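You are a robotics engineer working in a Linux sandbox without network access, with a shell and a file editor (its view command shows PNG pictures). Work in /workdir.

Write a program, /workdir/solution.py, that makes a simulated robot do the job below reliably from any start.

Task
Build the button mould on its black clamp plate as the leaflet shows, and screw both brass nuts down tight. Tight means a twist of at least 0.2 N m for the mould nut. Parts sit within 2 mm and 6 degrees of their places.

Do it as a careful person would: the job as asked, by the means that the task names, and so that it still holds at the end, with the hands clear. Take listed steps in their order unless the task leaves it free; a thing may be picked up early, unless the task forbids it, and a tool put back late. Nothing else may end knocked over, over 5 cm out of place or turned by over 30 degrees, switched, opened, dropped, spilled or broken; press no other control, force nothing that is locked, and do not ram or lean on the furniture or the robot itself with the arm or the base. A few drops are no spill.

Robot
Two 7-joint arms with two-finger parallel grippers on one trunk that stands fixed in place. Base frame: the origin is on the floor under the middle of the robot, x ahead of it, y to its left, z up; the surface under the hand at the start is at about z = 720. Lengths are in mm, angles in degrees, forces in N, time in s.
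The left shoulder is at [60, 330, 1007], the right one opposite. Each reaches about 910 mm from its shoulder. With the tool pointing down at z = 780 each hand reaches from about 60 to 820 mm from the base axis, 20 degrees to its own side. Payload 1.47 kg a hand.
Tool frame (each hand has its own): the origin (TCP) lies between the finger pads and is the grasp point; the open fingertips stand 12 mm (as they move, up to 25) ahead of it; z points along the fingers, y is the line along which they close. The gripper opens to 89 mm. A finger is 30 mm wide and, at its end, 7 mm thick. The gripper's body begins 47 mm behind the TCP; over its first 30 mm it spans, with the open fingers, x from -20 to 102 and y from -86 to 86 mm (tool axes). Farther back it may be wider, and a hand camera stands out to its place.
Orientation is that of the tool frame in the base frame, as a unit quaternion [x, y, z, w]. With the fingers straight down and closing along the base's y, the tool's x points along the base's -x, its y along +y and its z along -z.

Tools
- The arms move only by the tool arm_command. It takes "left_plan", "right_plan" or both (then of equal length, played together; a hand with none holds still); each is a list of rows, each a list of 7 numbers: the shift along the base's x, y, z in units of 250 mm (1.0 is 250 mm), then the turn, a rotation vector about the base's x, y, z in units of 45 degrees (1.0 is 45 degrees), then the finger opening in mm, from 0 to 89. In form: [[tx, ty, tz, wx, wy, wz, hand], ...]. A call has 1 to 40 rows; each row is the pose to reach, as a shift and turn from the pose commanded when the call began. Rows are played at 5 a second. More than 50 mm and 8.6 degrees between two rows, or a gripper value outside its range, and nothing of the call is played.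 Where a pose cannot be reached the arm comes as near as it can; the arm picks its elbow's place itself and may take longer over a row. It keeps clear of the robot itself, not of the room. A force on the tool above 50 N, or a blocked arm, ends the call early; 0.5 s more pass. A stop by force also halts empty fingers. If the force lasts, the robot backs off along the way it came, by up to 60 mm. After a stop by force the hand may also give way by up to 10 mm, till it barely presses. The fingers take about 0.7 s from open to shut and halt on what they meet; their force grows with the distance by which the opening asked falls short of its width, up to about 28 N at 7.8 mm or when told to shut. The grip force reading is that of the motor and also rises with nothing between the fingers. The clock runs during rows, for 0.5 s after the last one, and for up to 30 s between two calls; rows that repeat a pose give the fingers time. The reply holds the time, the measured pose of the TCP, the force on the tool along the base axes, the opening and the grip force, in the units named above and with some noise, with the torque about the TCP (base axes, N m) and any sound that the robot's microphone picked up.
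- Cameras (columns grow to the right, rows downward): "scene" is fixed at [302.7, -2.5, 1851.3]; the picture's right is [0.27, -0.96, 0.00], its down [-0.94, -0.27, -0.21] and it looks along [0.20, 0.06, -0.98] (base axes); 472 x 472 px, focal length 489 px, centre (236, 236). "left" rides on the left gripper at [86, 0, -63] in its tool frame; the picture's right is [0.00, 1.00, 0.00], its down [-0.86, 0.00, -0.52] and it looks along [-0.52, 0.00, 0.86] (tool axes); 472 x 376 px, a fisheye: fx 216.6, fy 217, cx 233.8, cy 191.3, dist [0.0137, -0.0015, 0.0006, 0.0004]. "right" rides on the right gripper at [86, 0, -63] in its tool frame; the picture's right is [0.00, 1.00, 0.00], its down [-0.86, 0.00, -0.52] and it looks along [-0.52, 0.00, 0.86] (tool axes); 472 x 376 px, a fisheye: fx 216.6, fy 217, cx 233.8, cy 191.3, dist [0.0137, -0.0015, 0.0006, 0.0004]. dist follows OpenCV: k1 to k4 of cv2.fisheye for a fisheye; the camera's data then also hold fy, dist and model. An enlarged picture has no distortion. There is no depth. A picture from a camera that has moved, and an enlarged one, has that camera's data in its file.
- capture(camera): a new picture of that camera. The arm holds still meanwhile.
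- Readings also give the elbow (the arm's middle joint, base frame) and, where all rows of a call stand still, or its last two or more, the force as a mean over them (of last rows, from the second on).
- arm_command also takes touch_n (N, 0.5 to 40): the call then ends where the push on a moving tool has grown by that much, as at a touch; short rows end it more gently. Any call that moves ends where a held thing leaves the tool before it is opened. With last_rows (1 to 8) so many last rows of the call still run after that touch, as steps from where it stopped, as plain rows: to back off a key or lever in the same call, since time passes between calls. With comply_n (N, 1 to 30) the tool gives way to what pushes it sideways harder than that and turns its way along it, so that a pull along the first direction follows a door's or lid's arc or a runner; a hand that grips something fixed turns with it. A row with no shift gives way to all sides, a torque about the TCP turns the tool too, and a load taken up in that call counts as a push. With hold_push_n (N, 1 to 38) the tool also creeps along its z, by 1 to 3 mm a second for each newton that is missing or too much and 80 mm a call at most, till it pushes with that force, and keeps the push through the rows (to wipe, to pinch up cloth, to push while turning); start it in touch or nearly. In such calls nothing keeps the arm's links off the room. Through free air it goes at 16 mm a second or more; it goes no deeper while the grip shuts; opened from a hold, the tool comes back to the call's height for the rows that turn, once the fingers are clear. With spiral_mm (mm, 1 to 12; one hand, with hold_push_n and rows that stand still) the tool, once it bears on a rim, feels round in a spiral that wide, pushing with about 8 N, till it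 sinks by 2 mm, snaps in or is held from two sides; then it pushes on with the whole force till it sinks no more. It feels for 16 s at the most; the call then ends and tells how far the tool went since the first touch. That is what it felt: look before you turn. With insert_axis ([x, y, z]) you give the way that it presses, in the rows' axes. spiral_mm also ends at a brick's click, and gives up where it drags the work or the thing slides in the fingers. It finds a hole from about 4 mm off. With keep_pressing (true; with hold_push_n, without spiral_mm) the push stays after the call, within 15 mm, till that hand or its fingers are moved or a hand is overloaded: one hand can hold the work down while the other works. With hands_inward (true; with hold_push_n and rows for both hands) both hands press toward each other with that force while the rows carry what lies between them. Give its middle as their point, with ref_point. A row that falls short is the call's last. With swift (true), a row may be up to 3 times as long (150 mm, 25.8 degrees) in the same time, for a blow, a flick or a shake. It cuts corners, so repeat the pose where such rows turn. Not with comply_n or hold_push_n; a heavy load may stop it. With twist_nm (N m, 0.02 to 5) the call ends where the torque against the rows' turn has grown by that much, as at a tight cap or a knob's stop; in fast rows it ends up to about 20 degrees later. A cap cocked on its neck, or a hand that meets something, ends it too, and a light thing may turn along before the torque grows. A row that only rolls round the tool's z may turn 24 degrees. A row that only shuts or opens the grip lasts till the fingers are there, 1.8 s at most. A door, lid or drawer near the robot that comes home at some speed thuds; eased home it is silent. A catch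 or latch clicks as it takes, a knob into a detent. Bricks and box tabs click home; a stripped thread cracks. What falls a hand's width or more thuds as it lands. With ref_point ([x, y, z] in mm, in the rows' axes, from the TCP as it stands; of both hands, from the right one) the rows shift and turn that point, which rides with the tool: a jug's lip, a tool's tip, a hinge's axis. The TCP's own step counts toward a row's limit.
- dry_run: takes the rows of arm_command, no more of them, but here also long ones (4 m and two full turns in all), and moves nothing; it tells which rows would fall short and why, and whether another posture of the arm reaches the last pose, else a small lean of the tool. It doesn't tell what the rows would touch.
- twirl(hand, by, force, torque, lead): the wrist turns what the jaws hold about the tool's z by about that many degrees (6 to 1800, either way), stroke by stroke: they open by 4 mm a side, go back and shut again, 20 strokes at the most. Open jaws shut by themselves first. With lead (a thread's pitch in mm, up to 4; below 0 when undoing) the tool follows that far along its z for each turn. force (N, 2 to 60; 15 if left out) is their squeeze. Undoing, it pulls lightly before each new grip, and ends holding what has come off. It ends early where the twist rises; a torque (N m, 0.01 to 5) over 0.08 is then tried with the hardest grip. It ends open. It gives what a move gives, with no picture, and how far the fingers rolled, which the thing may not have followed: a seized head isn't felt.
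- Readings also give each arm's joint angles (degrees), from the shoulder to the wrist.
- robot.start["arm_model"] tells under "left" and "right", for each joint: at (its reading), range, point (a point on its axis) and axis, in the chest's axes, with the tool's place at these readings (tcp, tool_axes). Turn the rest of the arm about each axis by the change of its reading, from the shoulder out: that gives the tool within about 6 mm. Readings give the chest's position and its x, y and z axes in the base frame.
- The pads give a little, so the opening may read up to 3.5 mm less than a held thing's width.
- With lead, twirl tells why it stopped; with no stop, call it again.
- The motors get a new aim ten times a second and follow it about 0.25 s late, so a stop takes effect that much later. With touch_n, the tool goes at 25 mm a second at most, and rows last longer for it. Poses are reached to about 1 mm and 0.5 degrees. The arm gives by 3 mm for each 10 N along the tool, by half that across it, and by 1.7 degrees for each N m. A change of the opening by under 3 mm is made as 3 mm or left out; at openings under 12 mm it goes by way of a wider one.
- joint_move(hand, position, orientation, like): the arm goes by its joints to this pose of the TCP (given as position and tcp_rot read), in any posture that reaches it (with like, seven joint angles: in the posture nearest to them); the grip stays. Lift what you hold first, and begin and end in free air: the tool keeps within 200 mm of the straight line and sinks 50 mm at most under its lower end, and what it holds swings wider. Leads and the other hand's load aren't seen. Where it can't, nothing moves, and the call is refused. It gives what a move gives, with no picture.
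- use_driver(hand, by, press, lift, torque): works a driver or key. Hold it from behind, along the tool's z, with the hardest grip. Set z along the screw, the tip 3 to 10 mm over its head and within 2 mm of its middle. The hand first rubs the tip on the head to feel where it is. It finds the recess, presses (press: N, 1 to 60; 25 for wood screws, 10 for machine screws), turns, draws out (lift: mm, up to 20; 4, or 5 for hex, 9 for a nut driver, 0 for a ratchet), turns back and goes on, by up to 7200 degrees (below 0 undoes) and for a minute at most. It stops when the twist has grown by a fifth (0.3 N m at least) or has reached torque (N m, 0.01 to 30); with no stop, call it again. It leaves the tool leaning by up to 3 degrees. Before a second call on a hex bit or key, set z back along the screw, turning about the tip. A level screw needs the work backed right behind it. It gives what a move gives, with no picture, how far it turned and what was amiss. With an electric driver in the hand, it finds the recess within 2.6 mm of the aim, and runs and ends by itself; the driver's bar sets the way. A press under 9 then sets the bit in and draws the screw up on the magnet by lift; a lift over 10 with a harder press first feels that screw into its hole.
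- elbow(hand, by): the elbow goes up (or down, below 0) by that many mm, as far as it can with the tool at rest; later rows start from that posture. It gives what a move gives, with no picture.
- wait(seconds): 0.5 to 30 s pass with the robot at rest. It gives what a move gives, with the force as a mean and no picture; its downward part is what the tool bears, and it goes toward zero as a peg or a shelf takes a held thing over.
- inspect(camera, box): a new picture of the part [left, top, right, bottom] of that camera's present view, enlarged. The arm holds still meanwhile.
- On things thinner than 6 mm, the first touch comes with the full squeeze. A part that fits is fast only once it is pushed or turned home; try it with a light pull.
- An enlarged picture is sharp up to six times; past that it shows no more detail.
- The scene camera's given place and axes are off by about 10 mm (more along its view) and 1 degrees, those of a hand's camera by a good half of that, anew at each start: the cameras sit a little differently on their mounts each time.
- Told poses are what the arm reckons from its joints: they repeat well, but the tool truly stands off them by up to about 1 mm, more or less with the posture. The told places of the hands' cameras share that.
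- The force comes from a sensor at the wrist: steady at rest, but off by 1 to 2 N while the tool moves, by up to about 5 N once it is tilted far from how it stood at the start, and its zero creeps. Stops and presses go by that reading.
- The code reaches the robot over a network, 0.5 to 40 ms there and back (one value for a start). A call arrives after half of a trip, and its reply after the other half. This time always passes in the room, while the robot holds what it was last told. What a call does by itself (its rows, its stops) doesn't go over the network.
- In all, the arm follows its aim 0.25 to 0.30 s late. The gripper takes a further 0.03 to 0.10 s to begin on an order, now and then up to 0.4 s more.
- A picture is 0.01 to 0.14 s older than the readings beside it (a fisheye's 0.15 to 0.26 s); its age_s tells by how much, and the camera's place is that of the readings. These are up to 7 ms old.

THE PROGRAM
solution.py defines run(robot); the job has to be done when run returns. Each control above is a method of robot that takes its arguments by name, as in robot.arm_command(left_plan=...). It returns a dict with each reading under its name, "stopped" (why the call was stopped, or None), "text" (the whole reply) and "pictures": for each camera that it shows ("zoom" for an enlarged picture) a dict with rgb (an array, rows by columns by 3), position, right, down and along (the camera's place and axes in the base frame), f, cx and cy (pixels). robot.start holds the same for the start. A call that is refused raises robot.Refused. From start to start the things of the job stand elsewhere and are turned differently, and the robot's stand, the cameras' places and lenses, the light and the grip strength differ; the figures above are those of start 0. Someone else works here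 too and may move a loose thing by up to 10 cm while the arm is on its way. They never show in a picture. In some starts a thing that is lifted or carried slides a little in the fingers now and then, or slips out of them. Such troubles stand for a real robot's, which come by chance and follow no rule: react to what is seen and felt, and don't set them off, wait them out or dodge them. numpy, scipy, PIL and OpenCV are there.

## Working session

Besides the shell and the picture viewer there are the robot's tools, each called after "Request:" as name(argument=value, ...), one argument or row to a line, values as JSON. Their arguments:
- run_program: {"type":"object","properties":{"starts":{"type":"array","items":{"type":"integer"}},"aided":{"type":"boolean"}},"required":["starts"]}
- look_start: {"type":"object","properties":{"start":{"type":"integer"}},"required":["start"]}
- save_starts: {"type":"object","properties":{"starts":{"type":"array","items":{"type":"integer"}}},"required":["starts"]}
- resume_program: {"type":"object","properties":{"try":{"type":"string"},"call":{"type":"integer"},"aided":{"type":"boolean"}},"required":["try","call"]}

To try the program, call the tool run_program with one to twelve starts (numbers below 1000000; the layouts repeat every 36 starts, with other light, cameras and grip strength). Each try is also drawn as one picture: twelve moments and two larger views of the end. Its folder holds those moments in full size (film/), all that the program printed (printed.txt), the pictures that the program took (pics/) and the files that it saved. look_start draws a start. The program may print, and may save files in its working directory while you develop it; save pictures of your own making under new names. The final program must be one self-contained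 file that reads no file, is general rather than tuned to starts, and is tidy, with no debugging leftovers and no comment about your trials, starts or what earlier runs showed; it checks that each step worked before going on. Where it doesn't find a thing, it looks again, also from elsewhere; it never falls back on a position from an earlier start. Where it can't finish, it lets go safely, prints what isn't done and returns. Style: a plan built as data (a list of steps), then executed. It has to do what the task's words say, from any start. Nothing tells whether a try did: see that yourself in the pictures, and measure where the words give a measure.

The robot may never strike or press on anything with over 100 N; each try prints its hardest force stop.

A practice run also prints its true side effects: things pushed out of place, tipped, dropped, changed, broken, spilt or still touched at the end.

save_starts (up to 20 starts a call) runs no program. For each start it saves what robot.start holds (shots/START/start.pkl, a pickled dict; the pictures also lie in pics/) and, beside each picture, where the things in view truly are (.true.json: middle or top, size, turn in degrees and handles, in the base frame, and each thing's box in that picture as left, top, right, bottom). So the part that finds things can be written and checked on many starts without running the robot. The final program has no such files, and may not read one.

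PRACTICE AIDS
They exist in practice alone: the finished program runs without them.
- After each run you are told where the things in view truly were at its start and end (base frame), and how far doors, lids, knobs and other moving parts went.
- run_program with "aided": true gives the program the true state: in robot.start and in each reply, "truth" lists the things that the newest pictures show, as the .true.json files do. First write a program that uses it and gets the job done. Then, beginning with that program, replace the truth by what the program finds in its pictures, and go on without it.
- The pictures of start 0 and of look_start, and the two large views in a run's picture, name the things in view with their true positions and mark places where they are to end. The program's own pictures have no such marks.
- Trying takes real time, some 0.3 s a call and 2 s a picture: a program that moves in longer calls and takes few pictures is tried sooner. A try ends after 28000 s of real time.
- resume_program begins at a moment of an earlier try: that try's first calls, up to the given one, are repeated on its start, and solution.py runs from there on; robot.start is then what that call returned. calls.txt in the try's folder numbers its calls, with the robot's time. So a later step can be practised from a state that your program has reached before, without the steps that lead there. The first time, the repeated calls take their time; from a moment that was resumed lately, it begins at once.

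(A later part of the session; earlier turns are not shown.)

```bash
cd /workdir; cat src/g_skills.py
```

```text
# ------------------------------------------------------------------------------------ skills

TIGHT, AIMED_TWIST = 0.2, 0.27      # N m
PITCH = 1.25
SLIPS = ((0, 0, 0), (4, 0, 0), (8, 0, 0), (12, 0, 0), (-4, 0, 0), (0, 7, 0), (0, -7, 0), (0, 0, 3), (0, 0, -3))


class Grip:
    """A part in the fingers."""

    def __init__(self, bench, move):
        self.bench, self.arm, self.thing, self.width = bench, move.arm, move.thing, move.width
        self.kind, self.taken_at = move.thing.kind, move.arm.tool
        self.held, self.outline = inv(self.taken_at) @ move.thing.pose, self.kind.shape

    @property
    def pose(self):
        return self.arm.tool @ self.held

    def holds(self):
        return self.arm.asked == 0 and self.arm.opening > self.width / 2

    def tool_for(self, place):
        return place @ inv(self.held)

    def carrying_height(self, place):
        return CARRY_Z + self.tool_for(place)[2, 3] - carry(place, self.kind.shape.skin())[:, 2].min()

    def slid(self, view, hiding):
        """The part's pose in the tool frame, given that it may have slid or swung between the pads."""
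        best, held = 0.3, None
        for sunk, swing, ahead in SLIPS:
            def place(x):
                return pose(x[:3] - (0, 0, sunk)) @ view.tool @ twist([ahead, 0, 0, 0, x[3] + swing, x[4]]) @ self.held
            x, share = adjust([view], self.outline, lambda x: [inv(view.camera) @ place(x)],
                              [0.3 + abs(ahead) / 2] * 2 + [4, 2, 0.5], 2.5, hiding)
            share -= abs(sunk) / 150 + 0.15 * bool(swing or ahead)
            if share > best:
                best, held = share, inv(view.tool) @ place(x)
                self.dbg = (sunk, swing, ahead, round(share, 2))  #DEV
        if held is None:
            show(view, 'lost', (self.kind.shape, view.tool @ self.held))  #DEV
            raise Trouble(f'the {self.kind.name} is not in the fingers as it should be')
        return held

    def measure(self, lifted=True):
        """Looks how the part sits in the fingers, unless a stud hides it. The look before it is
        lifted, while its height is known, gives the outline that the later ones follow."""
        view = self.arm.look(grown(carry(self.pose, self.kind.shape.edges[:, 0]), 14))
        seen = Thing(self.kind, view.tool @ self.held)
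        hiding = self.bench.near(seen, self.arm)
        was, self.dbg = self.held, ''  #DEV
        if not view.exposes(seen, hiding):
            log('  hidden')  #DEV
            return
        if lifted:
            self.held = self.slid(view, hiding)
        else:
            pin_down(view, seen, 1.5, hiding)
            self.held, self.outline = inv(view.tool) @ seen.pose, as_seen(view, seen, hiding)
        d = untwist(inv(was) @ self.held); log('  noted' if not lifted else '  in hand' if norm(d[:3]) < 1 else '  SLID', d, self.dbg, self.arm.opening, versus(self.kind, view.tool @ self.held)); show(view, 'hand' if lifted else 'note', (self.kind.shape, view.tool @ self.held), hiding=hiding)  #DEV


def look_down(bench, arm, thing, tool, height=TRAVEL_Z, margin=20, **options):
    """A view from straight above a thing, with the hand turned as in that pose."""
    yaw = heading(tool[:, 0])
    point = thing.top + carry(upright(0, 0, 0, yaw), (thing.kind.size / 3, 0, 0))
    above = overhead(point, 0, yaw, max(0, lean_of(tool)))
    above[2, 3] = max(height, thing.top[2] + 60)
    bench.fly(arm, bench.pulled_back(arm, above), height, rest=3, **options)
    return arm.look(grown(thing.shape.edges[:, 0], margin))


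def take(bench, move):
    """Finds a part exactly and grips it."""
    arm, thing, kind = move.arm, move.thing, move.thing.kind
    bench.use(arm)
    bench.move = move
    thing.pose, near = move.start, bench.near(thing, arm)
    view = look_down(bench, arm, thing, thing.pose @ move.hold, opening=89)
    seen = Thing(RACKED_PIN if kind is PIN and thing.overlaps(bench.rack.shape) else kind, thing.pose)
    share = pin_down(view, seen, 3, near)
    thing.pose = seen.pose
    log('  overhead', untwist(inv(move.start) @ thing.pose)[[0, 1, 5]], round(share, 2)); show(view, 'over', (kind.shape, thing.pose), hiding=near)  #DEV
    needed = 0.35 if thing.astray else 0.45
    if share < needed:
        bench.refuted.append(Thing(kind, move.start))
        bench.loose.remove(thing)
        raise Trouble(f'the {kind.name} is not where it was')
    first = thing.pose
    bench.fly(arm, raised(first @ move.hold, kind.height - kind.tips + 10), opening=move.width + PLAY)
    view = arm.look(grown(thing.shape.edges[:, 0], 8))
    share = pin_down(view, thing, 2, near) if view.exposes(thing, near) else 1
    log('  hover', untwist(inv(first) @ thing.pose)[[0, 1, 5]], round(share, 2)); show(view, 'hover', (kind.shape, thing.pose), hiding=near)  #DEV
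    if share < needed - 0.1 or gap(first, thing.pose) > 3:
        raise Trouble(f'the {kind.name} has moved')
    tool = thing.pose @ move.hold
    ray = thing.top - view.camera[:3, 3]
    ray /= ray[2]
    thing.pose = pose(ray * ((first - thing.pose)[:2, 3] @ ray[:2]) / (ray @ ray)) @ thing.pose
    if arm.go(tool, step=3, touch_n=4):
        log('  TOUCH at grip', untwist(inv(tool) @ arm.tool), arm.force)  #DEV
        arm.move(raised(arm.aim, 1.5))
        if arm.tool[2, 3] > tool[2, 3] + 3.5:
            raise Trouble(f'something is in the way of the fingers at the {kind.name}')
    arm.fingers(0)
    log('  shut', arm.opening, untwist(inv(tool) @ arm.tool), arm.force, arm.moment)  #DEV
    if not -4.5 < arm.opening - move.width < 2:
        arm.fingers(move.width + PLAY)
        raise Trouble(f'the fingers missed the {kind.name}')
    bench.grip = Grip(bench, move)
    bench.loose.remove(thing)
    bench.grip.measure(lifted=False)
    return bench.grip


def lift(grip):
    grip.arm.move(raised(grip.arm.aim, 15), step=5, rest=0)


def bring(bench, grip, place):
    """Carries a part over everything and down to a pose, and looks how it then sits."""
    bench.fly(grip.arm, grip.tool_for(place), grip.carrying_height(place), rest=3)
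    grip.measure()


def lower(arm, tool, enough):
    """Goes down to a pose, pushing lightly and then feeling round where the part catches;
    tells whether it came within that height of it."""
    def down():
        arm.go(raised(arm.aim, tool[2, 3] - 3 - arm.aim[2, 3]), step=1.3, touch_n=6, rest=0)

    def push():
        arm.press(9, rows=5)

    def feel_round():
        arm.press(6, spiral_mm=3)
        arm.aim = arm.tool
    for ways in ([down], [push, down], [feel_round, down], [feel_round, down]):
        for way in ways:
            way()
            log('   ', way.__name__, (arm.tool - tool)[:3, 3], arm.force, arm.moment)  #DEV
        if arm.tool[2, 3] - tool[2, 3] < enough:
            return True
    return False


def let_go(bench):
    """Opens the fingers and lifts them off the part."""
    grip, bench.grip = bench.grip, None
    arm, kind = grip.arm, grip.kind
    grip.thing.pose = grip.pose
    arm.fingers(grip.width + PLAY)
    arm.move(raised(arm.aim, kind.height - kind.tips + 10), step=6, rest=3)


def set_down(bench, move):
    """Takes a thing to another place on the table."""
    grip = take(bench, move)
    lift(grip)
    bring(bench, grip, raised(move.seat, 10))
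    tool = grip.tool_for(move.seat)
    grip.arm.go(raised(tool, 5))
    grip.arm.go(raised(tool, -7), step=1.3, touch_n=4, rest=0)
    log('    set down', (grip.arm.tool - tool)[:3, 3], grip.arm.force)  #DEV
    let_go(bench)
    return grip.thing.pose


def shift(bench, move):
    place = set_down(bench, move)
    bench.loose.append(Thing(move.thing.kind, upright(*place[:2, 3], yaw=heading(place[:, 0]))))
    if isinstance(move.thing.kind, Fallen):     # it may have rolled
        bench.search([place[:3, 3]])


def stand_up(bench, move):
    kind = move.thing.kind
    foot = (set_down(bench, move) @ kind.rest)[:3, 3]
    bench.loose.append(Thing(kind.part, upright(*foot[:2], yaw=heading(move.seat[:, 1]) - 90)))
    bench.search([foot])


def insert(bench, grip, step, seat):
    """Lowers a held part to its seat, or a nut onto its thread."""
    arm, kind = grip.arm, grip.kind
    rise, clamp = step.entry - step.seat[2], bench.clamp[arm]
    enough = rise - 3 if kind is NUT else 2
    for trust in (0.6, 1, 0):
        lift(grip)
        place = clamp @ seat
        view = look_down(bench, arm, Thing(kind, place), grip.tool_for(place), grip.carrying_height(place), 40)
        hiding = kind.shape.moved(grip.pose)
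        found, share = fit([view], bench.mould, clamp, [1, 1, 0, 0, 0, .3], 2.5, hiding)
        log('  mould', untwist(inv(clamp) @ found)[[0, 1, 5]], round(share, 2), 'at point', (found @ seat - place)[:2, 3]); show(view, 'mould', (bench.mould, found), hiding=hiding)  #DEV
        if share > 0.5:
            place = blend(place, found @ seat, trust)
        bring(bench, grip, raised(place, rise + 8))
        tool = grip.tool_for(place)
        arm.move(raised(tool, rise + 4))
        if lower(arm, tool, enough):
            grip.measure()
            off = untwist(inv(place) @ grip.pose)
            log('    lowered', off)  #DEV
            if norm(off[:2]) < 3.5 and off[2] < enough + 0.7 and norm(off[3:5]) < 4:
                return
    raise Trouble(f'the {kind.name} does not go in')


def tighten(arm, tool):
    """Turns the nut on in small steps with the hardest grip; gives the twist that it bore twice."""
    arm.move(tool @ twist([0, 0, 0, 0, 0, -35]))
    idle = np.mean([arm.rest().moment[2] for _ in range(3)])
    arm.fingers(0)
    borne = [0.0]
    for angle in np.arange(-32, 36, 3):
        arm.play([tool @ twist([0, 0, 0, 0, 0, angle])] * 2)
        borne.append(arm.moment[2] - idle)
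        if sorted(borne)[-2] > AIMED_TWIST:
            break
    log('  tighten', round(idle, 3), np.array(borne))  #DEV
    arm.fingers(NUT.width + PLAY)
    return sorted(borne)[-2]


def screw_down(arm, tool):
    """Runs the nut down its stud till it bears, then tightens it."""
    for margin in (0.03, 0.03, 0.03, 0.03, 0.01, 0, 0):
        reply = arm.take(arm.robot.twirl(hand=arm.side, by=1800, force=15, torque=0.07, lead=PITCH))
        log('  twirl', reply['fingers rolled'], reply['strokes'], reply['stopped'], arm.tool[:3, 3], arm.joints[6], arm.opening)  #DEV
        arm.aim, arm.asked = arm.tool, arm.opening
        if reply['stopped'] and tighten(arm, tool) > TIGHT + margin:
            return
    raise Trouble('the nut does not get tight')


def locate(bench, move, step, needed):
    """Looks from two sides where a part rests on its way into the mould; None if it shows less
    than the needed share of its edges."""
    arm, kind = move.arm, step.kind
    thing, rise = Thing(kind, move.seat), step.entry - step.seat[2]
    way_in = np.vstack([carry(raised(move.seat, by), kind.shape.edges[:, 0]) for by in (0, rise / 2)])
    views = [arm.look(grown(way_in, 10)), look_down(bench, arm, thing, move.seat @ move.hold)]
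    spread, best = [1.5, 1.5, 2, 1.5, 1.5, bool(kind.symmetry)], needed
    for by in np.arange(0, rise + 4, 4):
        found, share = fit(views, kind.shape, raised(move.seat, by), spread, 3, bench.mould.moved(bench.clamp[arm]))
        log('  check', by, untwist(inv(move.seat) @ found), round(share, 2)); by or show(views[0], 'check', (kind.shape, found), hiding=bench.mould.moved(bench.clamp[arm]))  #DEV
        if share > best:
            thing.pose, best = found, share
        if share > 0.7:
            break
    return thing if best > needed else None


def is_home(place, seat, slack):
    off = untwist(inv(seat) @ place) / slack
    return norm(off[:2]) < 1.9 and abs(off[2]) < 2.3 and norm(off[3:]) < 3.5


def free_hand(bench):
    """Puts a part that is still held back where it was, or else straight down, and lets it go."""
    grip, bench.grip = bench.grip, None
    if grip is None:
        return
    arm = grip.arm
    if grip.holds():
        try:
            bench.fly(arm, raised(grip.taken_at, 12), grip.carrying_height(grip.thing.pose))
        except Trouble as trouble:
            print(f'Setting the {grip.kind.name} down on the spot: {trouble}.')
        arm.go(raised(arm.aim, min(grip.taken_at[2, 3], TABLE + 40) - 5 - arm.aim[2, 3]), step=2, touch_n=4)
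    grip.thing.pose = grip.pose
    arm.fingers(grip.width + PLAY)


# ----------------------------------------------------------------------------------- the job

ATTEMPTS = 9


def choose(bench, step):
    """The move that does a step, after standing up and shifting whatever is needed for it."""
    for _ in range(6):
        things = [thing for thing in bench.loose if thing.kind.part is step.kind]
        things = [thing for thing in things if thing.astray] or things
        if not things:
            raise Trouble(f'no {step.kind.name} was found')
        move = cheapest(best_fit(bench, thing, step) for thing in things if thing.kind is step.kind)
        if move.cost < 20:
            return move
        lifting = cheapest(best_lift(bench, thing) for thing in things if thing.kind is not step.kind)
        shifting = cheapest(best_shift(bench, thing) for thing in things)
        log('CHOICE', round(move.cost, 1), round(lifting.cost, 1), round(shifting.cost, 1))  #DEV
        afterwards = best_fit(bench, Thing(step.kind, shifting.seat), step) if shifting.arm else Move()
        if move.cost < min(lifting.cost, shifting.cost + afterwards.cost + 5):
            return move
        if lifting.cost < shifting.cost + 20:
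            log('LIFT', lifting.thing.kind.name, lifting.arm.side, untwist(lifting.start), 'to', untwist(lifting.seat)[:3], 'roll', round(lifting.arm.roll(lifting.start @ lifting.hold)), round(lifting.arm.roll(lifting.seat @ lifting.hold)))  #DEV
            stand_up(bench, lifting)
            continue
        if shifting.arm is None:
            shifting = cheapest(best_shift(bench, other) for other in bench.loose if other is not things[0]
                                and other.shape.distance(things[0].shape.skin()).min() < 45)
        if shifting.arm is None:
            bench.loose.remove(things[0])
            break
        log('SHIFT', shifting.thing.kind.name, shifting.arm.side, untwist(shifting.start)[[0, 1, 5]], 'lean', round(lean_of(shifting.hold)), 'to', untwist(shifting.seat)[[0, 1, 5]])  #DEV
        shift(bench, shifting)
    raise Trouble(f'no hand can get at the {step.kind.name}')


def carry_out(bench, step, slack):
    move = choose(bench, step)
    arm, kind = move.arm, step.kind
    log('STEP', step.kind.name, step.seat, arm.side, round(move.cost, 1), untwist(move.start)[[0, 1, 2, 5]], 'lean', round(lean_of(move.hold)), 'hold', move.hold[:3, 3], 'yaw at seat', round(heading(move.seat[:, 0])))  #DEV
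    seat = inv(bench.clamp[arm]) @ move.seat
    grip = take(bench, move)
    if kind is not NUT or gap(move.start, move.seat) > 3:
        insert(bench, grip, step, seat)
    if kind is NUT:
        tool = grip.tool_for(move.seat)
        screw_down(arm, raised(tool, (move.seat @ move.hold - tool)[2, 3]))
    let_go(bench)
    thing = locate(bench, move, step, 0.55)
    if thing is None:
        raise Trouble(f'the {kind.name} is not in the mould')
    if not is_home(thing.pose, move.seat, slack):
        bench.loose.append(thing)
        raise Trouble(f'the {kind.name} is not home')


def recover(bench, step, attempt):
    """Frees the hand and finds the parts again; tells whether the step's part has slid home."""
    move, bench.move = bench.move, None
    if move:
        bench.failed.append((move.seat if bench.grip and bench.grip.holds() else move.start) @ move.hold)
        free_hand(bench)
        seat = bench.clamp[move.arm] @ pose(step.seat)
        if bench.missing(step.kind) and gap(move.seat, seat) < 1 and gap(move.thing.pose, seat) < 110:
            bench.fly(move.arm, raised(move.seat @ move.hold, CARRY_Z - seat[2, 3]), opening=89)
            thing = locate(bench, move, step, 0.65)
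            if thing and step.kind is not NUT and is_home(thing.pose, move.seat, 1):
                return True
            if thing:
                bench.loose.append(thing)
        bench.search([move.thing.pose[:3, 3]])
    if not move or any(bench.missing(other.kind) for other in bench.todo):
        bench.search(stations((-40, 0, 60)[attempt % 3]))
    return False


def build(bench, step):
    """Does one step of the plan, mending what goes wrong on the way."""
    bench.move = None
    for attempt in range(ATTEMPTS):
        try:
            if not (attempt and recover(bench, step, attempt)):
                carry_out(bench, step, slack=1.3 + attempt / 16)
            return
        except (Trouble, bench.refused) as trouble:
            print(f'Trouble with the {step.kind.name}: {trouble}.')
            log('TROUBLE', trouble)  #DEV
    raise Trouble(f'the {step.kind.name} could not be fitted')


def run(robot):
    bench = Bench(robot)
    try:
        if not restore(bench):  #DEV
            bench.explore()
        while bench.todo:
            checkpoint(bench)  #DEV
            step = bench.todo[0]
            build(bench, step)
            bench.mould += step.kind.shape.moved(pose(step.seat))
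            bench.todo.pop(0)
    except (Trouble, robot.Refused) as trouble:
        print(f'Giving up: {trouble}.')
        log('GIVING UP', trouble)  #DEV
    try:
        free_hand(bench)
        bench.use(None)
    except (Trouble, robot.Refused) as trouble:
        print(f'The hands are not parked: {trouble}.')
    for step in bench.todo:
        print(f'Not done: the {step.kind.name} at {step.seat} on the clamp plate.')
    if not bench.todo:
        print('The mould is built and both nuts are tight.')
```

```bash
cd /workdir; cat dev/hooks.py dev/build.py dev/stock.py dev/drops.py dev/sum.sh dev/ed.py
```

```text
# ---- dev hooks
import json, os, pickle, time, traceback
np.set_printoptions(precision=2, suppress=True, linewidth=200)
CFG = json.loads('''@CFG@''')
LOGF = open('log.txt', 'w'); ST = dict(calls=0, clock=0.0, pics=0, truth=None, t0=time.time()); VIEWS = []
os.makedirs('ov', exist_ok=True)
def log(*a): print(f"[{ST['calls']} {ST['clock']:.0f}]", *a, file=LOGF, flush=True)
CASES = []
def show(view, tag, *items, hiding=Shape()):
    CASES.append((view.call, tag, next((k for k in KINDS if KINDS[k].shape is items[0][0]), None), items[0][1], [(s.frame, s.half, s.drum) for s in hiding.solids]))
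    im = view.rgb.copy(); sc = 1.5
    im = cv2.resize(im, None, fx=sc, fy=sc, interpolation=cv2.INTER_CUBIC)
    for sh, T in items:
        e = sh.visible(carry(inv(T), view.camera[:3, 3])); X = carry(T, e[:, 0]); X = X[view.clear(X, hiding)]
        for u in (view.pixels(carry(inv(view.camera), X)) + .5) * sc - .5:
            cv2.circle(im, (int(round(u[0] * 8)), int(round(u[1] * 8))), 5, (0, 255, 255), -1, cv2.LINE_AA, 3)
    cv2.imwrite(f"ov/{view.call:04d}_{tag}.jpg", im[..., ::-1], [cv2.IMWRITE_JPEG_QUALITY, 88])
_vi = View.__init__
def _view_init(self, picture, arm):
    _vi(self, picture, arm); self.call = ST['calls']; self.pic, self.at, self.opening = picture, arm.tool, arm.opening
    VIEWS.append(dict({k: v for k, v in picture.items() if k != 'rgb'}, call=self.call, side=arm.side, opening=arm.opening, mount=arm.mount, tool=arm.tool))
View.__init__ = _view_init
class Spy:
    def __init__(s, r): s.r = r; s.start = r.start; s.Refused = r.Refused
    def __getattr__(s, n):
        def call(**k):
            ST['calls'] += 1
            reply = getattr(s.r, n)(**k)
            ST['clock'] = reply.get('clock', ST['clock'])
            if reply.get('truth'): ST['truth'] = reply['truth']
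            txt = reply['text']
            if reply.get('stopped') and 'as much as was asked' not in str(reply['stopped']) and 'bears again' not in str(reply['stopped']): log('    !stopped', n, reply['stopped'])
            for key in reply:
                if 'sound' in key or 'heard' in key: log('    !sound', reply[key])
            print(ST['calls'], n, txt, file=RAW, flush=True)
            return reply
        return call
RAW = open('raw.txt', 'w')
KINDS = {k.name: k for k in [CLAMP, RACK, STAND, LEAFLET] + [s.kind for s in PLAN]}
KINDS.update({i: k for i, k in enumerate(FALLEN)})
def _key(k): return FALLEN.index(k) if k in FALLEN else k.name
def checkpoint(b):
    pickle.dump(dict(arms=[(a.mount, a.table_chroma, a.aim, a.asked, b.clamp[a], a.tool, a.opening, a.joints) for a in b.arms],
                     fixtures=[(t.kind.name, t.pose) for t in b.fixtures], loose=[(_key(t.kind), t.pose) for t in b.loose],
                     done=len(PLAN) - len(b.todo), calls=ST['calls']), open(f"state_{len(PLAN) - len(b.todo):02d}.pkl", 'wb'))
    log('checkpoint', len(PLAN) - len(b.todo), 'real', round(time.time() - ST['t0']), 'cpu', round(time.process_time()))
    if len(PLAN) - len(b.todo) >= CFG.get('stop', 99): raise SystemError('dev stop')
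def restore(b):
    if not CFG.get('state'): return False
    s = pickle.load(open(CFG['state'], 'rb'))
    for a, v in zip(b.arms, s['arms']): a.mount, a.table_chroma, a.aim, a.asked, b.clamp[a] = v[:5]
    b.fixtures = [Thing(KINDS[k], p) for k, p in s['fixtures']]; b.leaflet, b.rack = b.fixtures[:2]
    b.loose = [Thing(KINDS[k], p) for k, p in s['loose']]; b.todo = PLAN[s['done']:]; ST['calls'] = s['calls']
    for st in PLAN[:s['done']]: b.mould = b.mould + st.kind.shape.moved(pose(st.seat))
    return True
def truth(robot, side, *names):
    t = robot.capture(camera=side).get('truth') or []
    return [(x['name'], x['centre'], x.get('yaw'), x.get('tilt')) for x in t if any(n in x['name'] for n in names) and 'centre' in x]
_cal = Bench.calibrate
def _calibrate(self, arm, clamp):
    _cal(self, arm, clamp); log('calibrated', arm.side, untwist(arm.mount), untwist(self.clamp[arm]))
Bench.calibrate = _calibrate
def _wrap(name):
    f = getattr(Bench, name)
    def g(self, *a):
        old = list(self.loose); n = ST['calls']
        f(self, *a)
        log('stock', len(self.loose), 'of', len(self.todo), 'gone', [t.kind.name for t in old if t not in self.loose], 'new', [(t.kind.name, *np.round(untwist(t.pose)[[0, 1, 2, 5]]).astype(int).tolist()) for t in self.loose if t not in old and name == 'search'])
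    setattr(Bench, name, g)
_wrap('take_stock'); _wrap('search')
def dump(b, scans):
    k = b.todo[0].kind.name
    if len(scans) == 1 and CFG.get('drop'):
        t = b.arms[0].robot.capture(camera=scans[0][0][0].arm.side).get('truth') or []
        log('TRUTH', [(x['name'], x['centre'], x.get('yaw'), x.get('tilt')) for x in t if k in x['name'] and 'centre' in x])
    pickle.dump(dict(scans=[([v.call for v in views], low, high) for views, low, high in scans], old=[(_key(t.kind), t.pose) for t in b.loose], done=len(PLAN) - len(b.todo)), open(f"stock_{ST['calls']:04d}.pkl", 'wb'))
def versus(kind, place):
    t = [x for x in ST['truth'] or [] if 'centre' in x and kind.part.name.split()[-1] in x['name']]
    if not t: return ''
    mid = carry(place @ getattr(kind, 'rest', np.eye(4)), (0, 0, kind.part.height / 2))
    x = min(t, key=lambda x: norm(mid - x['centre']))
    return f"truth {(np.array(x['centre']) - mid) @ place[:3, :3]} tilt {x.get('tilt')}"
_run = run
def run(robot):
    if CFG.get('state'):
        s0 = pickle.load(open(os.path.dirname(CFG['state']) + '/start.pkl', 'rb'))
        for k in ('pictures', 'arm_model', 'chest position'): robot.start[k] = s0[k]
    pickle.dump(dict(robot.start), open('start.pkl', 'wb'))
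    try:
        if CFG.get('exp'): exec(open(CFG['exp']).read(), globals()); exp(Spy(robot))
        else: _run(Spy(robot))
    except Exception as e:
        log(traceback.format_exc()); print('EXC', repr(e))
        try: robot.inspect(camera='scene', box=[120, 100, 380, 360])
        except Exception: pass
    log('end real', round(time.time() - ST['t0']), 'cpu', round(time.process_time()))
    pickle.dump(VIEWS, open('views.pkl', 'wb')); pickle.dump(CASES, open('cases.pkl', 'wb'))
# ---- injected drops (development only)
RNG = np.random.default_rng()
_lift, _play, _build = lift, Arm.play, build
def lift(grip):
    k = grip.kind.part.name
    if ST.get('armed') and any(n in k for n in CFG['drop']):
        ST['armed'] = False; ST['fuse'] = int(RNG.integers(2, CFG.get('rows', 17))); ST['width'] = grip.width; ST['kind'] = k
    _lift(grip)
def _play_drop(self, poses, opening=None, **options):
    if ST.get('fuse') is None or options: 
        ST['fuse'] = None
        return _play(self, poses, opening, **options)
    if ST['fuse'] >= len(poses):
        ST['fuse'] -= len(poses); return _play(self, poses, opening, **options)
    k, ST['fuse'] = ST['fuse'], None
    rows = []
    poses = (poses + [poses[-1]] * 2)[:k + 3]
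    for i, target in enumerate(poses):
        turn = Rotation.from_matrix(target[:3, :3] @ self.aim[:3, :3].T).as_rotvec(degrees=True)
        rows.append([*((target[:3, 3] - self.aim[:3, 3]) / 250), *(turn / 45), 0 if i < k else min(89, ST['width'] + 8)])
    self.take(self.robot.arm_command(**{f'{self.side}_plan': rows})); self.aim = poses[-1]
    self.fingers(0); log('DROP at', poses[k][:3, 3], 'opening', self.opening); ST['dropped'] = ST['kind']
    return 'injected drop'
def build(bench, step):
    ST['armed'] = bool(CFG.get('drop'))
    _build(bench, step)
if CFG.get('drop'): Arm.play = _play_drop; ATTEMPTS = CFG.get('attempts', 5)
"""build.py final | dev [json cfg]"""
import glob, sys, json, pickle
src = ''.join(open(f).read() for f in sorted(glob.glob('/workdir/src/*.py')))
if sys.argv[1] == 'final':
    out = ''.join(l for l in src.replace("        if not restore(bench):  #DEV\n    ", "").splitlines(True) if not l.rstrip().endswith('#DEV'))
else:
    cfg = json.loads(sys.argv[2]) if len(sys.argv) > 2 else {}
    out = src + open('/workdir/dev/hooks.py').read().replace('@CFG@', json.dumps(cfg))
    if cfg.get('state'): print('resume at call', pickle.load(open(cfg['state'], 'rb'))['calls'])
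compile(out, 'solution.py', 'exec')
open('/workdir/solution.py', 'w').write(out); print(len(out.splitlines()), 'lines')
exec(open('/workdir/dev/lib.py').read())
KINDS={k.name:k for k in [CLAMP,RACK,STAND,LEAFLET]+[s.kind for s in PLAN]}; KINDS.update(dict(enumerate(FALLEN)))
def log(*a): print(*a)
def show(*a,**k): pass
class FakeRobot:
    Refused=KeyError
    def __init__(s,start): s.start=start
def bench_of(state):
    import os
    s=pickle.load(open(state,'rb')); b=Bench(FakeRobot(pickle.load(open(os.path.dirname(state)+'/start.pkl','rb'))))
    for a,v in zip(b.arms,s['arms']): a.mount,a.table_chroma,a.aim,a.asked,b.clamp[a]=v[:5]
    b.fixtures=[Thing(KINDS[k],p) for k,p in s['fixtures']]; b.leaflet,b.rack=b.fixtures[:2]
    b.loose=[Thing(KINDS[k],p) for k,p in s['loose']]; b.todo=PLAN[s['done']:]
    for st in PLAN[:s['done']]: b.mould=b.mould+st.kind.shape.moved(pose(st.seat))
    return b
def views_of(b,f):
    d=pickle.load(open(f,'rb')); V=[]
    for pic,side,at,op in d['views']:
        a=b.arms[SIDES.index(side)]; a.tool,a.opening=at,op; V.append(View(pic,a))
    return V,d
def crops(V,thing,half=35,n=4,out=220,overlay=True,hiding=Shape()):
    ims=[]
    for v in V:
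        if v.shows(thing.top[None],20)[0]:
            c=carry(inv(v.camera),(thing.top+thing.pose[:3,3])/2); u=v.pixels(c); r=half*v.focal/c[2]; s=out/(2*r)
            M=np.array([[s,0,out/2-s*u[0]],[0,s,out/2-s*u[1]]]); im=cv2.warpAffine(v.rgb,M,(out,out),flags=cv2.INTER_CUBIC)
            if overlay:
                e=thing.kind.shape.visible(carry(inv(thing.pose),v.camera[:3,3])); X=carry(thing.pose,e[:,0]); X=X[v.clear(X,hiding)]
                for p in v.pixels(carry(inv(v.camera),X))@M[:,:2].T+M[:,2]: cv2.circle(im,(int(p[0]*8),int(p[1]*8)),5,(0,255,255),-1,cv2.LINE_AA,3)
            ims.append(im)
    return (ims+[np.zeros((out,out,3),np.uint8)]*n)[:n]

def dump(*a): pass
class Run:
    def __init__(s,name):
        s.dir=glob.glob(f'/workdir/runs/{name}')[0]; s.meta=pickle.load(open(s.dir+'/views.pkl','rb'))
        s.files=sorted(glob.glob(s.dir+'/pics/*_zoom.png'),key=lambda f:int(f.split('/')[-1].split('_')[0]))
        s.index={m['call']:i for i,m in enumerate(s.meta)}
        s.b=bench_of(sorted(glob.glob(s.dir+'/state_*.pkl'))[0])
    def view(s,call,b=None):
        i=s.index[call]; m=s.meta[i]; a=(b or s.b).arms[SIDES.index(m['side'])]; a.tool,a.opening=m['tool'],m['opening']
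        return View(dict(m,rgb=cv2.imread(s.files[i])[...,::-1].copy()),a)
    def cases(s,*tags):
        return [(c,t,KINDS.get(k),p,Shape(solids=tuple(Solid(*x) for x in h))) for c,t,k,p,h in pickle.load(open(s.dir+'/cases.pkl','rb')) if t in tags]
import sys,re,glob
for d in sys.argv[1:]:
    print('==',d); cur=[]; head=''
    def flush():
        if any('DROP' in x or 'SLIP' in x or 'T:' in x for x in cur): print(head,' | '.join(cur)[:int(420)])
    for l in open(d+'/log.txt'):
        m=re.match(r'\[(\d+) \d+\] (.*)',l.rstrip())
        if not m: 
            if 'Error' in l: cur.append('T:'+l.strip())
            continue
        c,t=m.groups()
        if t.startswith('checkpoint'): flush(); cur=[]; head=f'#{t.split()[1]}@{c}'
        elif t.startswith('DROP'): cur.append('DROP'+str([round(float(x)) for x in re.search(r'\[(.*)\]',t)[1].split()]).replace(' ',''))
        elif t.startswith('TROUBLE'):
            if 'injected' in t: continue
            s='SLIP' if 'left the tool' in t else 'T:'+re.sub(r'the (\w+ )?(ejector|return|core|guide|sprue|mould|riser|locating|cavity|retainer) \w+ ?|did not get there','',t[8:])[:22]
            if cur and cur[-1].startswith(s): cur[-1]+='+'
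            else: cur.append(s)
        elif t.startswith('stock') and 'new [(' in t: cur.append(re.sub(r"ejector |return |core |guide |mould |locating |'| ",'',t.split('new ')[1])[1:-1].replace('fallen','F'))
        elif t.startswith(('LIFT','SHIFT','SKIP','GIVING')): cur.append(t.split()[0])
    flush()
#!/bin/bash
# brief summary of runs
for d in "$@"; do echo "== $d"; grep -E "SLID|TROUBLE|MISS|TOUCH|!stopped|!sound|LIFT|SHIFT|GIVING|tighten|feel_round|Traceback|end real|stock .* new \[\(" $d/log.txt | grep -v "twist at the wrist rose" | cut -c1-${W:-190} | head -${N:-30}; done
def sub(f,a,b):
    f='/workdir/src/'+f if not f.startswith(('/','dev')) else f
    s=open(f).read(); assert s.count(a)==1,(f,a,s.count(a)); open(f,'w').write(s.replace(a,b))
def cut(f,a,b,new):
    f='/workdir/src/'+f if not f.startswith(('/','dev')) else f
    s=open(f).read(); i=s.index(a); j=s.index(b,i+1) if b else len(s); open(f,'w').write(s[:i]+new+s[j:])
```

```bash
cd /workdir; python dev/build.py final; python -m pyflakes solution.py 2>&1 | head; awk 'length>120' solution.py | wc -l; grep -n "log(\|show(\|dump(\|DEV" solution.py | head; python dev/drops.py runs/027_start5 runs/027_start10 runs/027_start11 | cut -c1-330
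```

```text
1607 lines
python3.13: No module named pyflakes
4
713:    return -np.diff(np.log(rgb + 6.0), axis=-1)
== runs/027_start5
#0@73 DROP[599,116,869] | (plate,609,137,728,112)
#1@123 DROP[571,18,911] | (Fpin,488,14,720,-168) | LIFT
#2@196 DROP[622,7,912] | (insert,737,160,720,0),(pin,652,15,734,0)
#3@255 DROP[328,326,832] | T:the left hand  (out of | (retainerplate,329,326,720,101),(insert,431,-223,720,0)
#4@362 DROP[463,26,872] | (Fspring,475,22,720,160) | LIFT
#5@440 DROP[605,-128,872] | (spring,584,-109,720,0) | SHIFT
#6@506 DROP[672,98,890] | (riserblock,683,132,720,175)
#7@555 DROP[598,89,890] | (Friserblock,589,159,720,93),(insert,737,160,720,0) | LIFT | (riserblock,407,-6,720,137)
#8@644 DROP[722,266,873] | T:no core plate was foun+++ | GIVING
== runs/027_start10
#0@73 DROP[550,45,870] | (plate,548,36,734,99)
#1@123 DROP[538,67,911] | (Fpin,532,110,720,105) | LIFT
#2@201 DROP[591,66,911] | (Fpin,513,93,720,156) | SHIFT | LIFT
#3@309 T:has moved | (retainerplate,353,478,720,9) | DROP[491,284,868] | (retainerplate,483,295,735,128)
#4@370 DROP[655,205,872] | (Fspring,556,192,720,52) | SHIFT | LIFT
#5@461 DROP[609,83,875] | (Fspring,593,60,754,44) | T:no hand can get at  | (Fspring,593,60,754,44) | T:no hand can get at  | (Fspring,593,60,754,44) | T:no hand can get at  | (Fspring,593,60,754,44) | T:no hand can get at  | GIVING
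== runs/027_start11
#0@76 DROP[610,-44,869] | (plate,422,-27,720,74)
#1@127 DROP[548,-119,911] | (Fpin,527,-21,720,-167) | LIFT
#2@210 DROP[578,-116,913] | (Fpin,532,-67,720,155) | LIFT | T:the right hand  (out o | (Fpin,533,-66,720,155) | LIFT
#3@326 DROP[594,-141,867] | (retainerplate,540,-114,729,69),(nut,501,-107,720,0) | T:something is in the wa+++ | GIVING
```

Request:
run_program(
  starts=[15,16],
)

```text
start 15: the program ran to its end; ended at 1306 s after 621 calls; force stops 0; side effects: none; picture: runs/028_start15/film.png
truly, at the start (base frame, mm): ejector plate middle [491.0, 166.0, 725.0], turned -20.0 degrees; retainer plate middle [489.0, 370.0, 725.0], turned -157.0 degrees; core plate middle [631.0, 425.0, 729.0], turned -91.0 degrees; cavity plate middle [652.0, -337.0, 731.0], turned 170.0 degrees; riser block middle [515.0, -110.0, 738.0], turned -160.0 degrees; ejector pin middle [735.0, 82.0, 754.0], turned -90.0 degrees; return spring middle [517.0, 39.0, 728.0], turned -143.0 degrees; core insert middle [659.0, 151.0, 730.0], turned -76.0 degrees; guide pillar middle [727.0, 142.0, 738.0], turned 118.0 degrees; riser block middle [447.0, -27.0, 738.0], turned 29.0 degrees; ejector pin middle [735.0, 34.0, 754.0], turned -90.0 degrees; return spring middle [482.0, 91.0, 728.0], turned 146.0 degrees; core insert middle [611.0, -153.0, 730.0], turned -176.0 degrees; guide pillar middle [478.0, 50.0, 738.0], turned -169.0 degrees; sprue bush middle [506.0, -3.0, 737.0], turned -149.0 degrees; locating ring middle [639.0, -227.0, 725.0], turned 75.0 degrees
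truly, at the end (base frame, mm): ejector plate middle [610.0, 1.0, 739.0], turned -90.0 degrees; retainer plate middle [610.0, 0.0, 749.0], turned 90.0 degrees; core plate middle [610.0, 0.0, 779.0], turned 90.0 degrees; cavity plate middle [610.0, 1.0, 799.0], turned -90.0 degrees; riser block middle [610.0, 64.0, 752.0], turned -90.0 degrees; ejector pin middle [610.0, 17.0, 770.0], turned -75.0 degrees; return spring middle [611.0, -38.0, 762.0], turned -172.0 degrees; core insert middle [611.0, -17.0, 790.0], turned -137.0 degrees; guide pillar middle [626.0, -49.0, 792.0], turned 177.0 degrees; riser block middle [610.0, -62.0, 752.0], turned 90.0 degrees; ejector pin middle [611.0, -17.0, 770.0], turned -120.0 degrees; return spring middle [610.0, 39.0, 762.0], turned -169.0 degrees; core insert middle [610.0, 18.0, 790.0], turned -131.0 degrees; guide pillar middle [594.0, 49.0, 792.0], turned 161.0 degrees; sprue bush middle [610.0, 1.0, 805.0], turned -135.0 degrees; locating ring middle [610.0, 1.0, 815.0], turned 89.0 degrees
The mould is built and both nuts are tight.

start 16: the program ran to its end; ended at 1194 s after 549 calls; force stops 0; side effects: none; picture: runs/028_start16/film.png
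truly, at the start (base frame, mm): ejector plate middle [474.0, 67.0, 725.0], turned 93.0 degrees; retainer plate middle [446.0, 306.0, 725.0], turned -31.0 degrees; core plate middle [336.0, -5.0, 729.0], turned -113.0 degrees; cavity plate middle [552.0, -225.0, 731.0], turned -5.0 degrees; riser block middle [656.0, 179.0, 738.0], turned -1.0 degrees; ejector pin middle [735.0, 32.0, 754.0], turned -90.0 degrees; return spring middle [800.0, 256.0, 728.0], turned 31.0 degrees; core insert middle [677.0, -28.0, 730.0], turned -138.0 degrees; guide pillar middle [678.0, 72.0, 738.0], turned 127.0 degrees; riser block middle [704.0, 244.0, 738.0], turned -76.0 degrees; ejector pin middle [735.0, -16.0, 754.0], turned -90.0 degrees; return spring middle [607.0, 112.0, 728.0], turned -99.0 degrees; core insert middle [485.0, -71.0, 730.0], turned -89.0 degrees; guide pillar middle [702.0, -175.0, 738.0], turned 177.0 degrees; sprue bush middle [681.0, -268.0, 737.0], turned 102.0 degrees; locating ring middle [536.0, -375.0, 725.0], turned -96.0 degrees
truly, at the end (base frame, mm): ejector plate middle [611.0, -50.0, 739.0], turned 90.0 degrees; retainer plate middle [610.0, -50.0, 749.0], turned -90.0 degrees; core plate middle [610.0, -49.0, 779.0], turned -90.0 degrees; cavity plate middle [610.0, -50.0, 799.0], turned 90.0 degrees; riser block middle [610.0, 13.0, 752.0], turned -90.0 degrees; return spring middle [611.0, -88.0, 762.0], turned -59.0 degrees; core insert middle [610.0, -67.0, 790.0], turned 162.0 degrees; guide pillar middle [594.0, 0.0, 792.0], turned 172.0 degrees; riser block middle [610.0, -113.0, 752.0], turned -91.0 degrees; ejector pin middle [611.0, -67.0, 770.0], turned -120.0 degrees; return spring middle [611.0, -12.0, 762.0], turned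 -173.0 degrees; core insert middle [611.0, -33.0, 790.0], turned -105.0 degrees; guide pillar middle [626.0, -98.0, 792.0], turned -144.0 degrees; sprue bush middle [610.0, -50.0, 805.0], turned 132.0 degrees; locating ring middle [611.0, -50.0, 815.0], turned -66.0 degrees; mould nut middle [610.0, -113.0, 816.0], turned 129.0 degrees
The mould is built and both nuts are tight.
```

View /workdir/runs/028_start16/film.png

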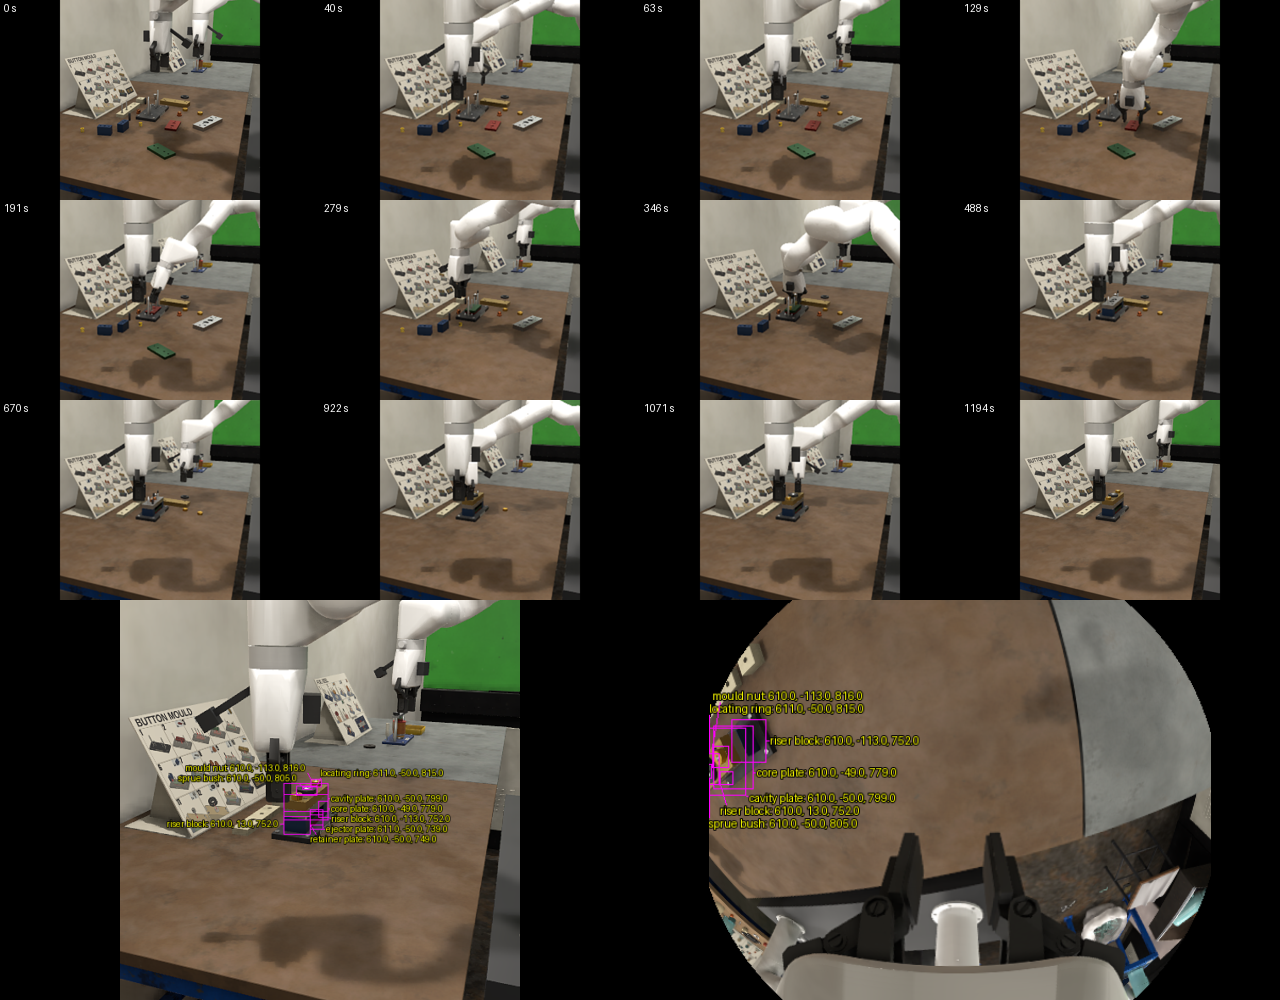

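```bash
cd /workdir; ls runs/028_start16; grep -n "" runs/027_start5/log.txt | sed -n '/checkpoint 8/,$p' | cut -c1-260 | head -50
```

```text
calls.txt
film
film.png
pics
printed.txt
solution.py
363:[644 1186] checkpoint 8 real 1323 cpu 293
364:[644 1186] STEP core plate (0, 0, 50) left 4.1 [783.9  363.52 720.   -14.25] lean 20 hold [-13.51   0.    30.75] yaw at seat -90
365:[646 1190]   overhead [-0.55 -1.89 -0.11] 0.95
366:[649 1197]   hover [-0.29  0.07  0.04] 0.9
367:[651 1201]   shut 54.1 [ 0.41 -0.06 -0.44  0.06  0.07  0.16] [ 0.9  0.3 -0.2] [-0.06  0.09 -0.03]
368:[652 1201]   noted [ 0.47  0.03 -0.   -0.    0.   -0.06]  54.1 truth [ 2.01 -0.4  -0.09] tilt 0
369:[654 1204]     !sound thud
370:[655 1206] DROP at [721.6  265.87 873.21] opening 0.0
371:[655 1206] TROUBLE the left hand did not get there (injected drop)
372:[662 1210] TRUTH [('core plate', [745.0, 283.0, 729.0], 153.0, 0)]
373:[662 1210]   rated [('core plate', 0.21, 0.4, 723, 295, 720, 153), ('core plate', 0.09, 0.33, 681, 317, 720, 153)]
374:[666 1218]    close core plate 0.2 0.31 0.31 [722.92 295.08 720.     0.     0.   153.33]
375:[666 1218]    close core plate 0.2 0.31 0.21 [723.09 295.37 720.83  -0.36  -1.8  153.33]
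376:[670 1224]    close core plate 0.14 0.26 0.26 [702.64 305.39 720.     0.     0.   153.26]
377:[670 1224]    close core plate 0.09 0.22 0.2 [676.73 318.44 720.     0.     0.   153.24]
378:[670 1224]    close core plate 0.14 0.26 0.14 [702.55 305.54 720.75   0.03  -0.59 153.31]
379:[670 1224]    close core plate 0.09 0.22 0.08 [676.75 318.53 720.63  -0.36  -0.56 153.3 ]
380:[670 1224] stock 9 of 10 gone [] new []
381:[711 1249]   rated [('core plate', 0.19, 0.4, 724, 294, 720, 153), ('core plate', 0.2, 0.34, 724, 296, 720, 153), ('core plate', 0.16, 0.37, 713, 300, 720, 153), ('core plate', 0.08, 0.3, 682, 317, 720, 153)]
382:[716 1278]    close core plate 0.2 0.27 0.27 [723.49 295.07 720.     0.     0.   153.25]
383:[716 1278]    close core plate 0.2 0.27 0.2 [723.46 295.47 722.12  -0.44  -1.   153.33]
384:[720 1283]    close core plate 0.12 0.25 0.2 [703.05 304.93 720.     0.     0.   153.14]
385:[720 1283]    close core plate 0.12 0.25 0.13 [702.66 305.33 722.16  -0.05  -0.38 153.29]
386:[720 1283] stock 9 of 10 gone [] new []
387:[720 1283] TROUBLE no core plate was found
388:[767 1319]   rated [('core plate', 0.24, 0.4, 723, 296, 720, 153), ('core plate', 0.08, 0.21, 637, -12, 770, 91)]
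389:[772 1345]    close core plate 0.2 0.32 0.32 [723.21 295.27 720.     0.     0.   153.35]
390:[772 1345]    close core plate 0.2 0.32 0.21 [723.18 295.53 720.68  -0.37  -2.05 153.33]
391:[772 1345] stock 9 of 10 gone [] new []
392:[772 1345] TROUBLE no core plate was found
393:[813 1370]   rated [('core plate', 0.2, 0.41, 724, 294, 720, 153), ('core plate', 0.08, 0.28, 682, 315, 720, 153), ('core plate', 0.21, 0.28, 723, 295, 720, 153), ('core plate', 0.1, 0.2, 677, 318, 720, 153)]
394:[818 1401]    close core plate 0.2 0.33 0.28 [722.74 294.95 720.     0.     0.   153.32]
395:[818 1401]    close core plate 0.2 0.33 0.2 [723.23 294.78 721.57  -0.06  -0.31 153.33]
396:[822 1406]    close core plate 0.13 0.24 0.24 [700.77 305.94 720.     0.     0.   153.21]
397:[822 1406]    close core plate 0.09 0.2 0.19 [676.97 317.74 720.     0.     0.   153.32]
398:[822 1406]    close core plate 0.13 0.24 0.12 [700.5  306.   720.88   0.13  -0.31 153.28]
399:[822 1406]    close core plate 0.09 0.2 0.07 [676.94 317.89 720.81  -0.27  -0.62 153.29]
400:[822 1406] stock 9 of 10 gone [] new []
401:[822 1406] TROUBLE no core plate was found
402:[869 1444]   rated [('core plate', 0.15, 0.4, 712, 302, 720, 153), ('core plate', 0.11, 0.16, 615, -29, 770, 90), ('core plate', 0.19, 0.4, 724, 296, 720, 153), ('core plate', 0.08, 0.27, 682, 318, 720, 154)]
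403:[874 1474]    close core plate 0.16 0.34 0.26 [735.2  289.08 720.     0.     0.   153.22]
404:[874 1474]    close core plate 0.19 0.32 0.25 [722.54 295.59 720.     0.     0.   153.08]
405:[874 1474]    close core plate 0.16 0.34 0.21 [734.91 289.7  722.11  -0.09  -0.82 153.36]
406:[874 1474]    close core plate 0.19 0.32 0.22 [722.78 295.78 722.11  -0.12  -0.81 153.35]
407:[878 1482]    close core plate 0.13 0.25 0.26 [702.74 305.47 720.     0.     0.   153.31]
408:[878 1482]    close core plate 0.09 0.21 0.2 [677.03 318.37 720.     0.     0.   153.31]
409:[878 1482]    close core plate 0.13 0.25 0.13 [702.78 305.67 720.89   0.02  -0.83 153.31]
410:[878 1482]    close core plate 0.09 0.21 0.09 [676.95 318.64 720.82  -0.28  -0.69 153.31]
411:[878 1482] stock 9 of 10 gone [] new []
412:[878 1482] TROUBLE no core plate was found
```

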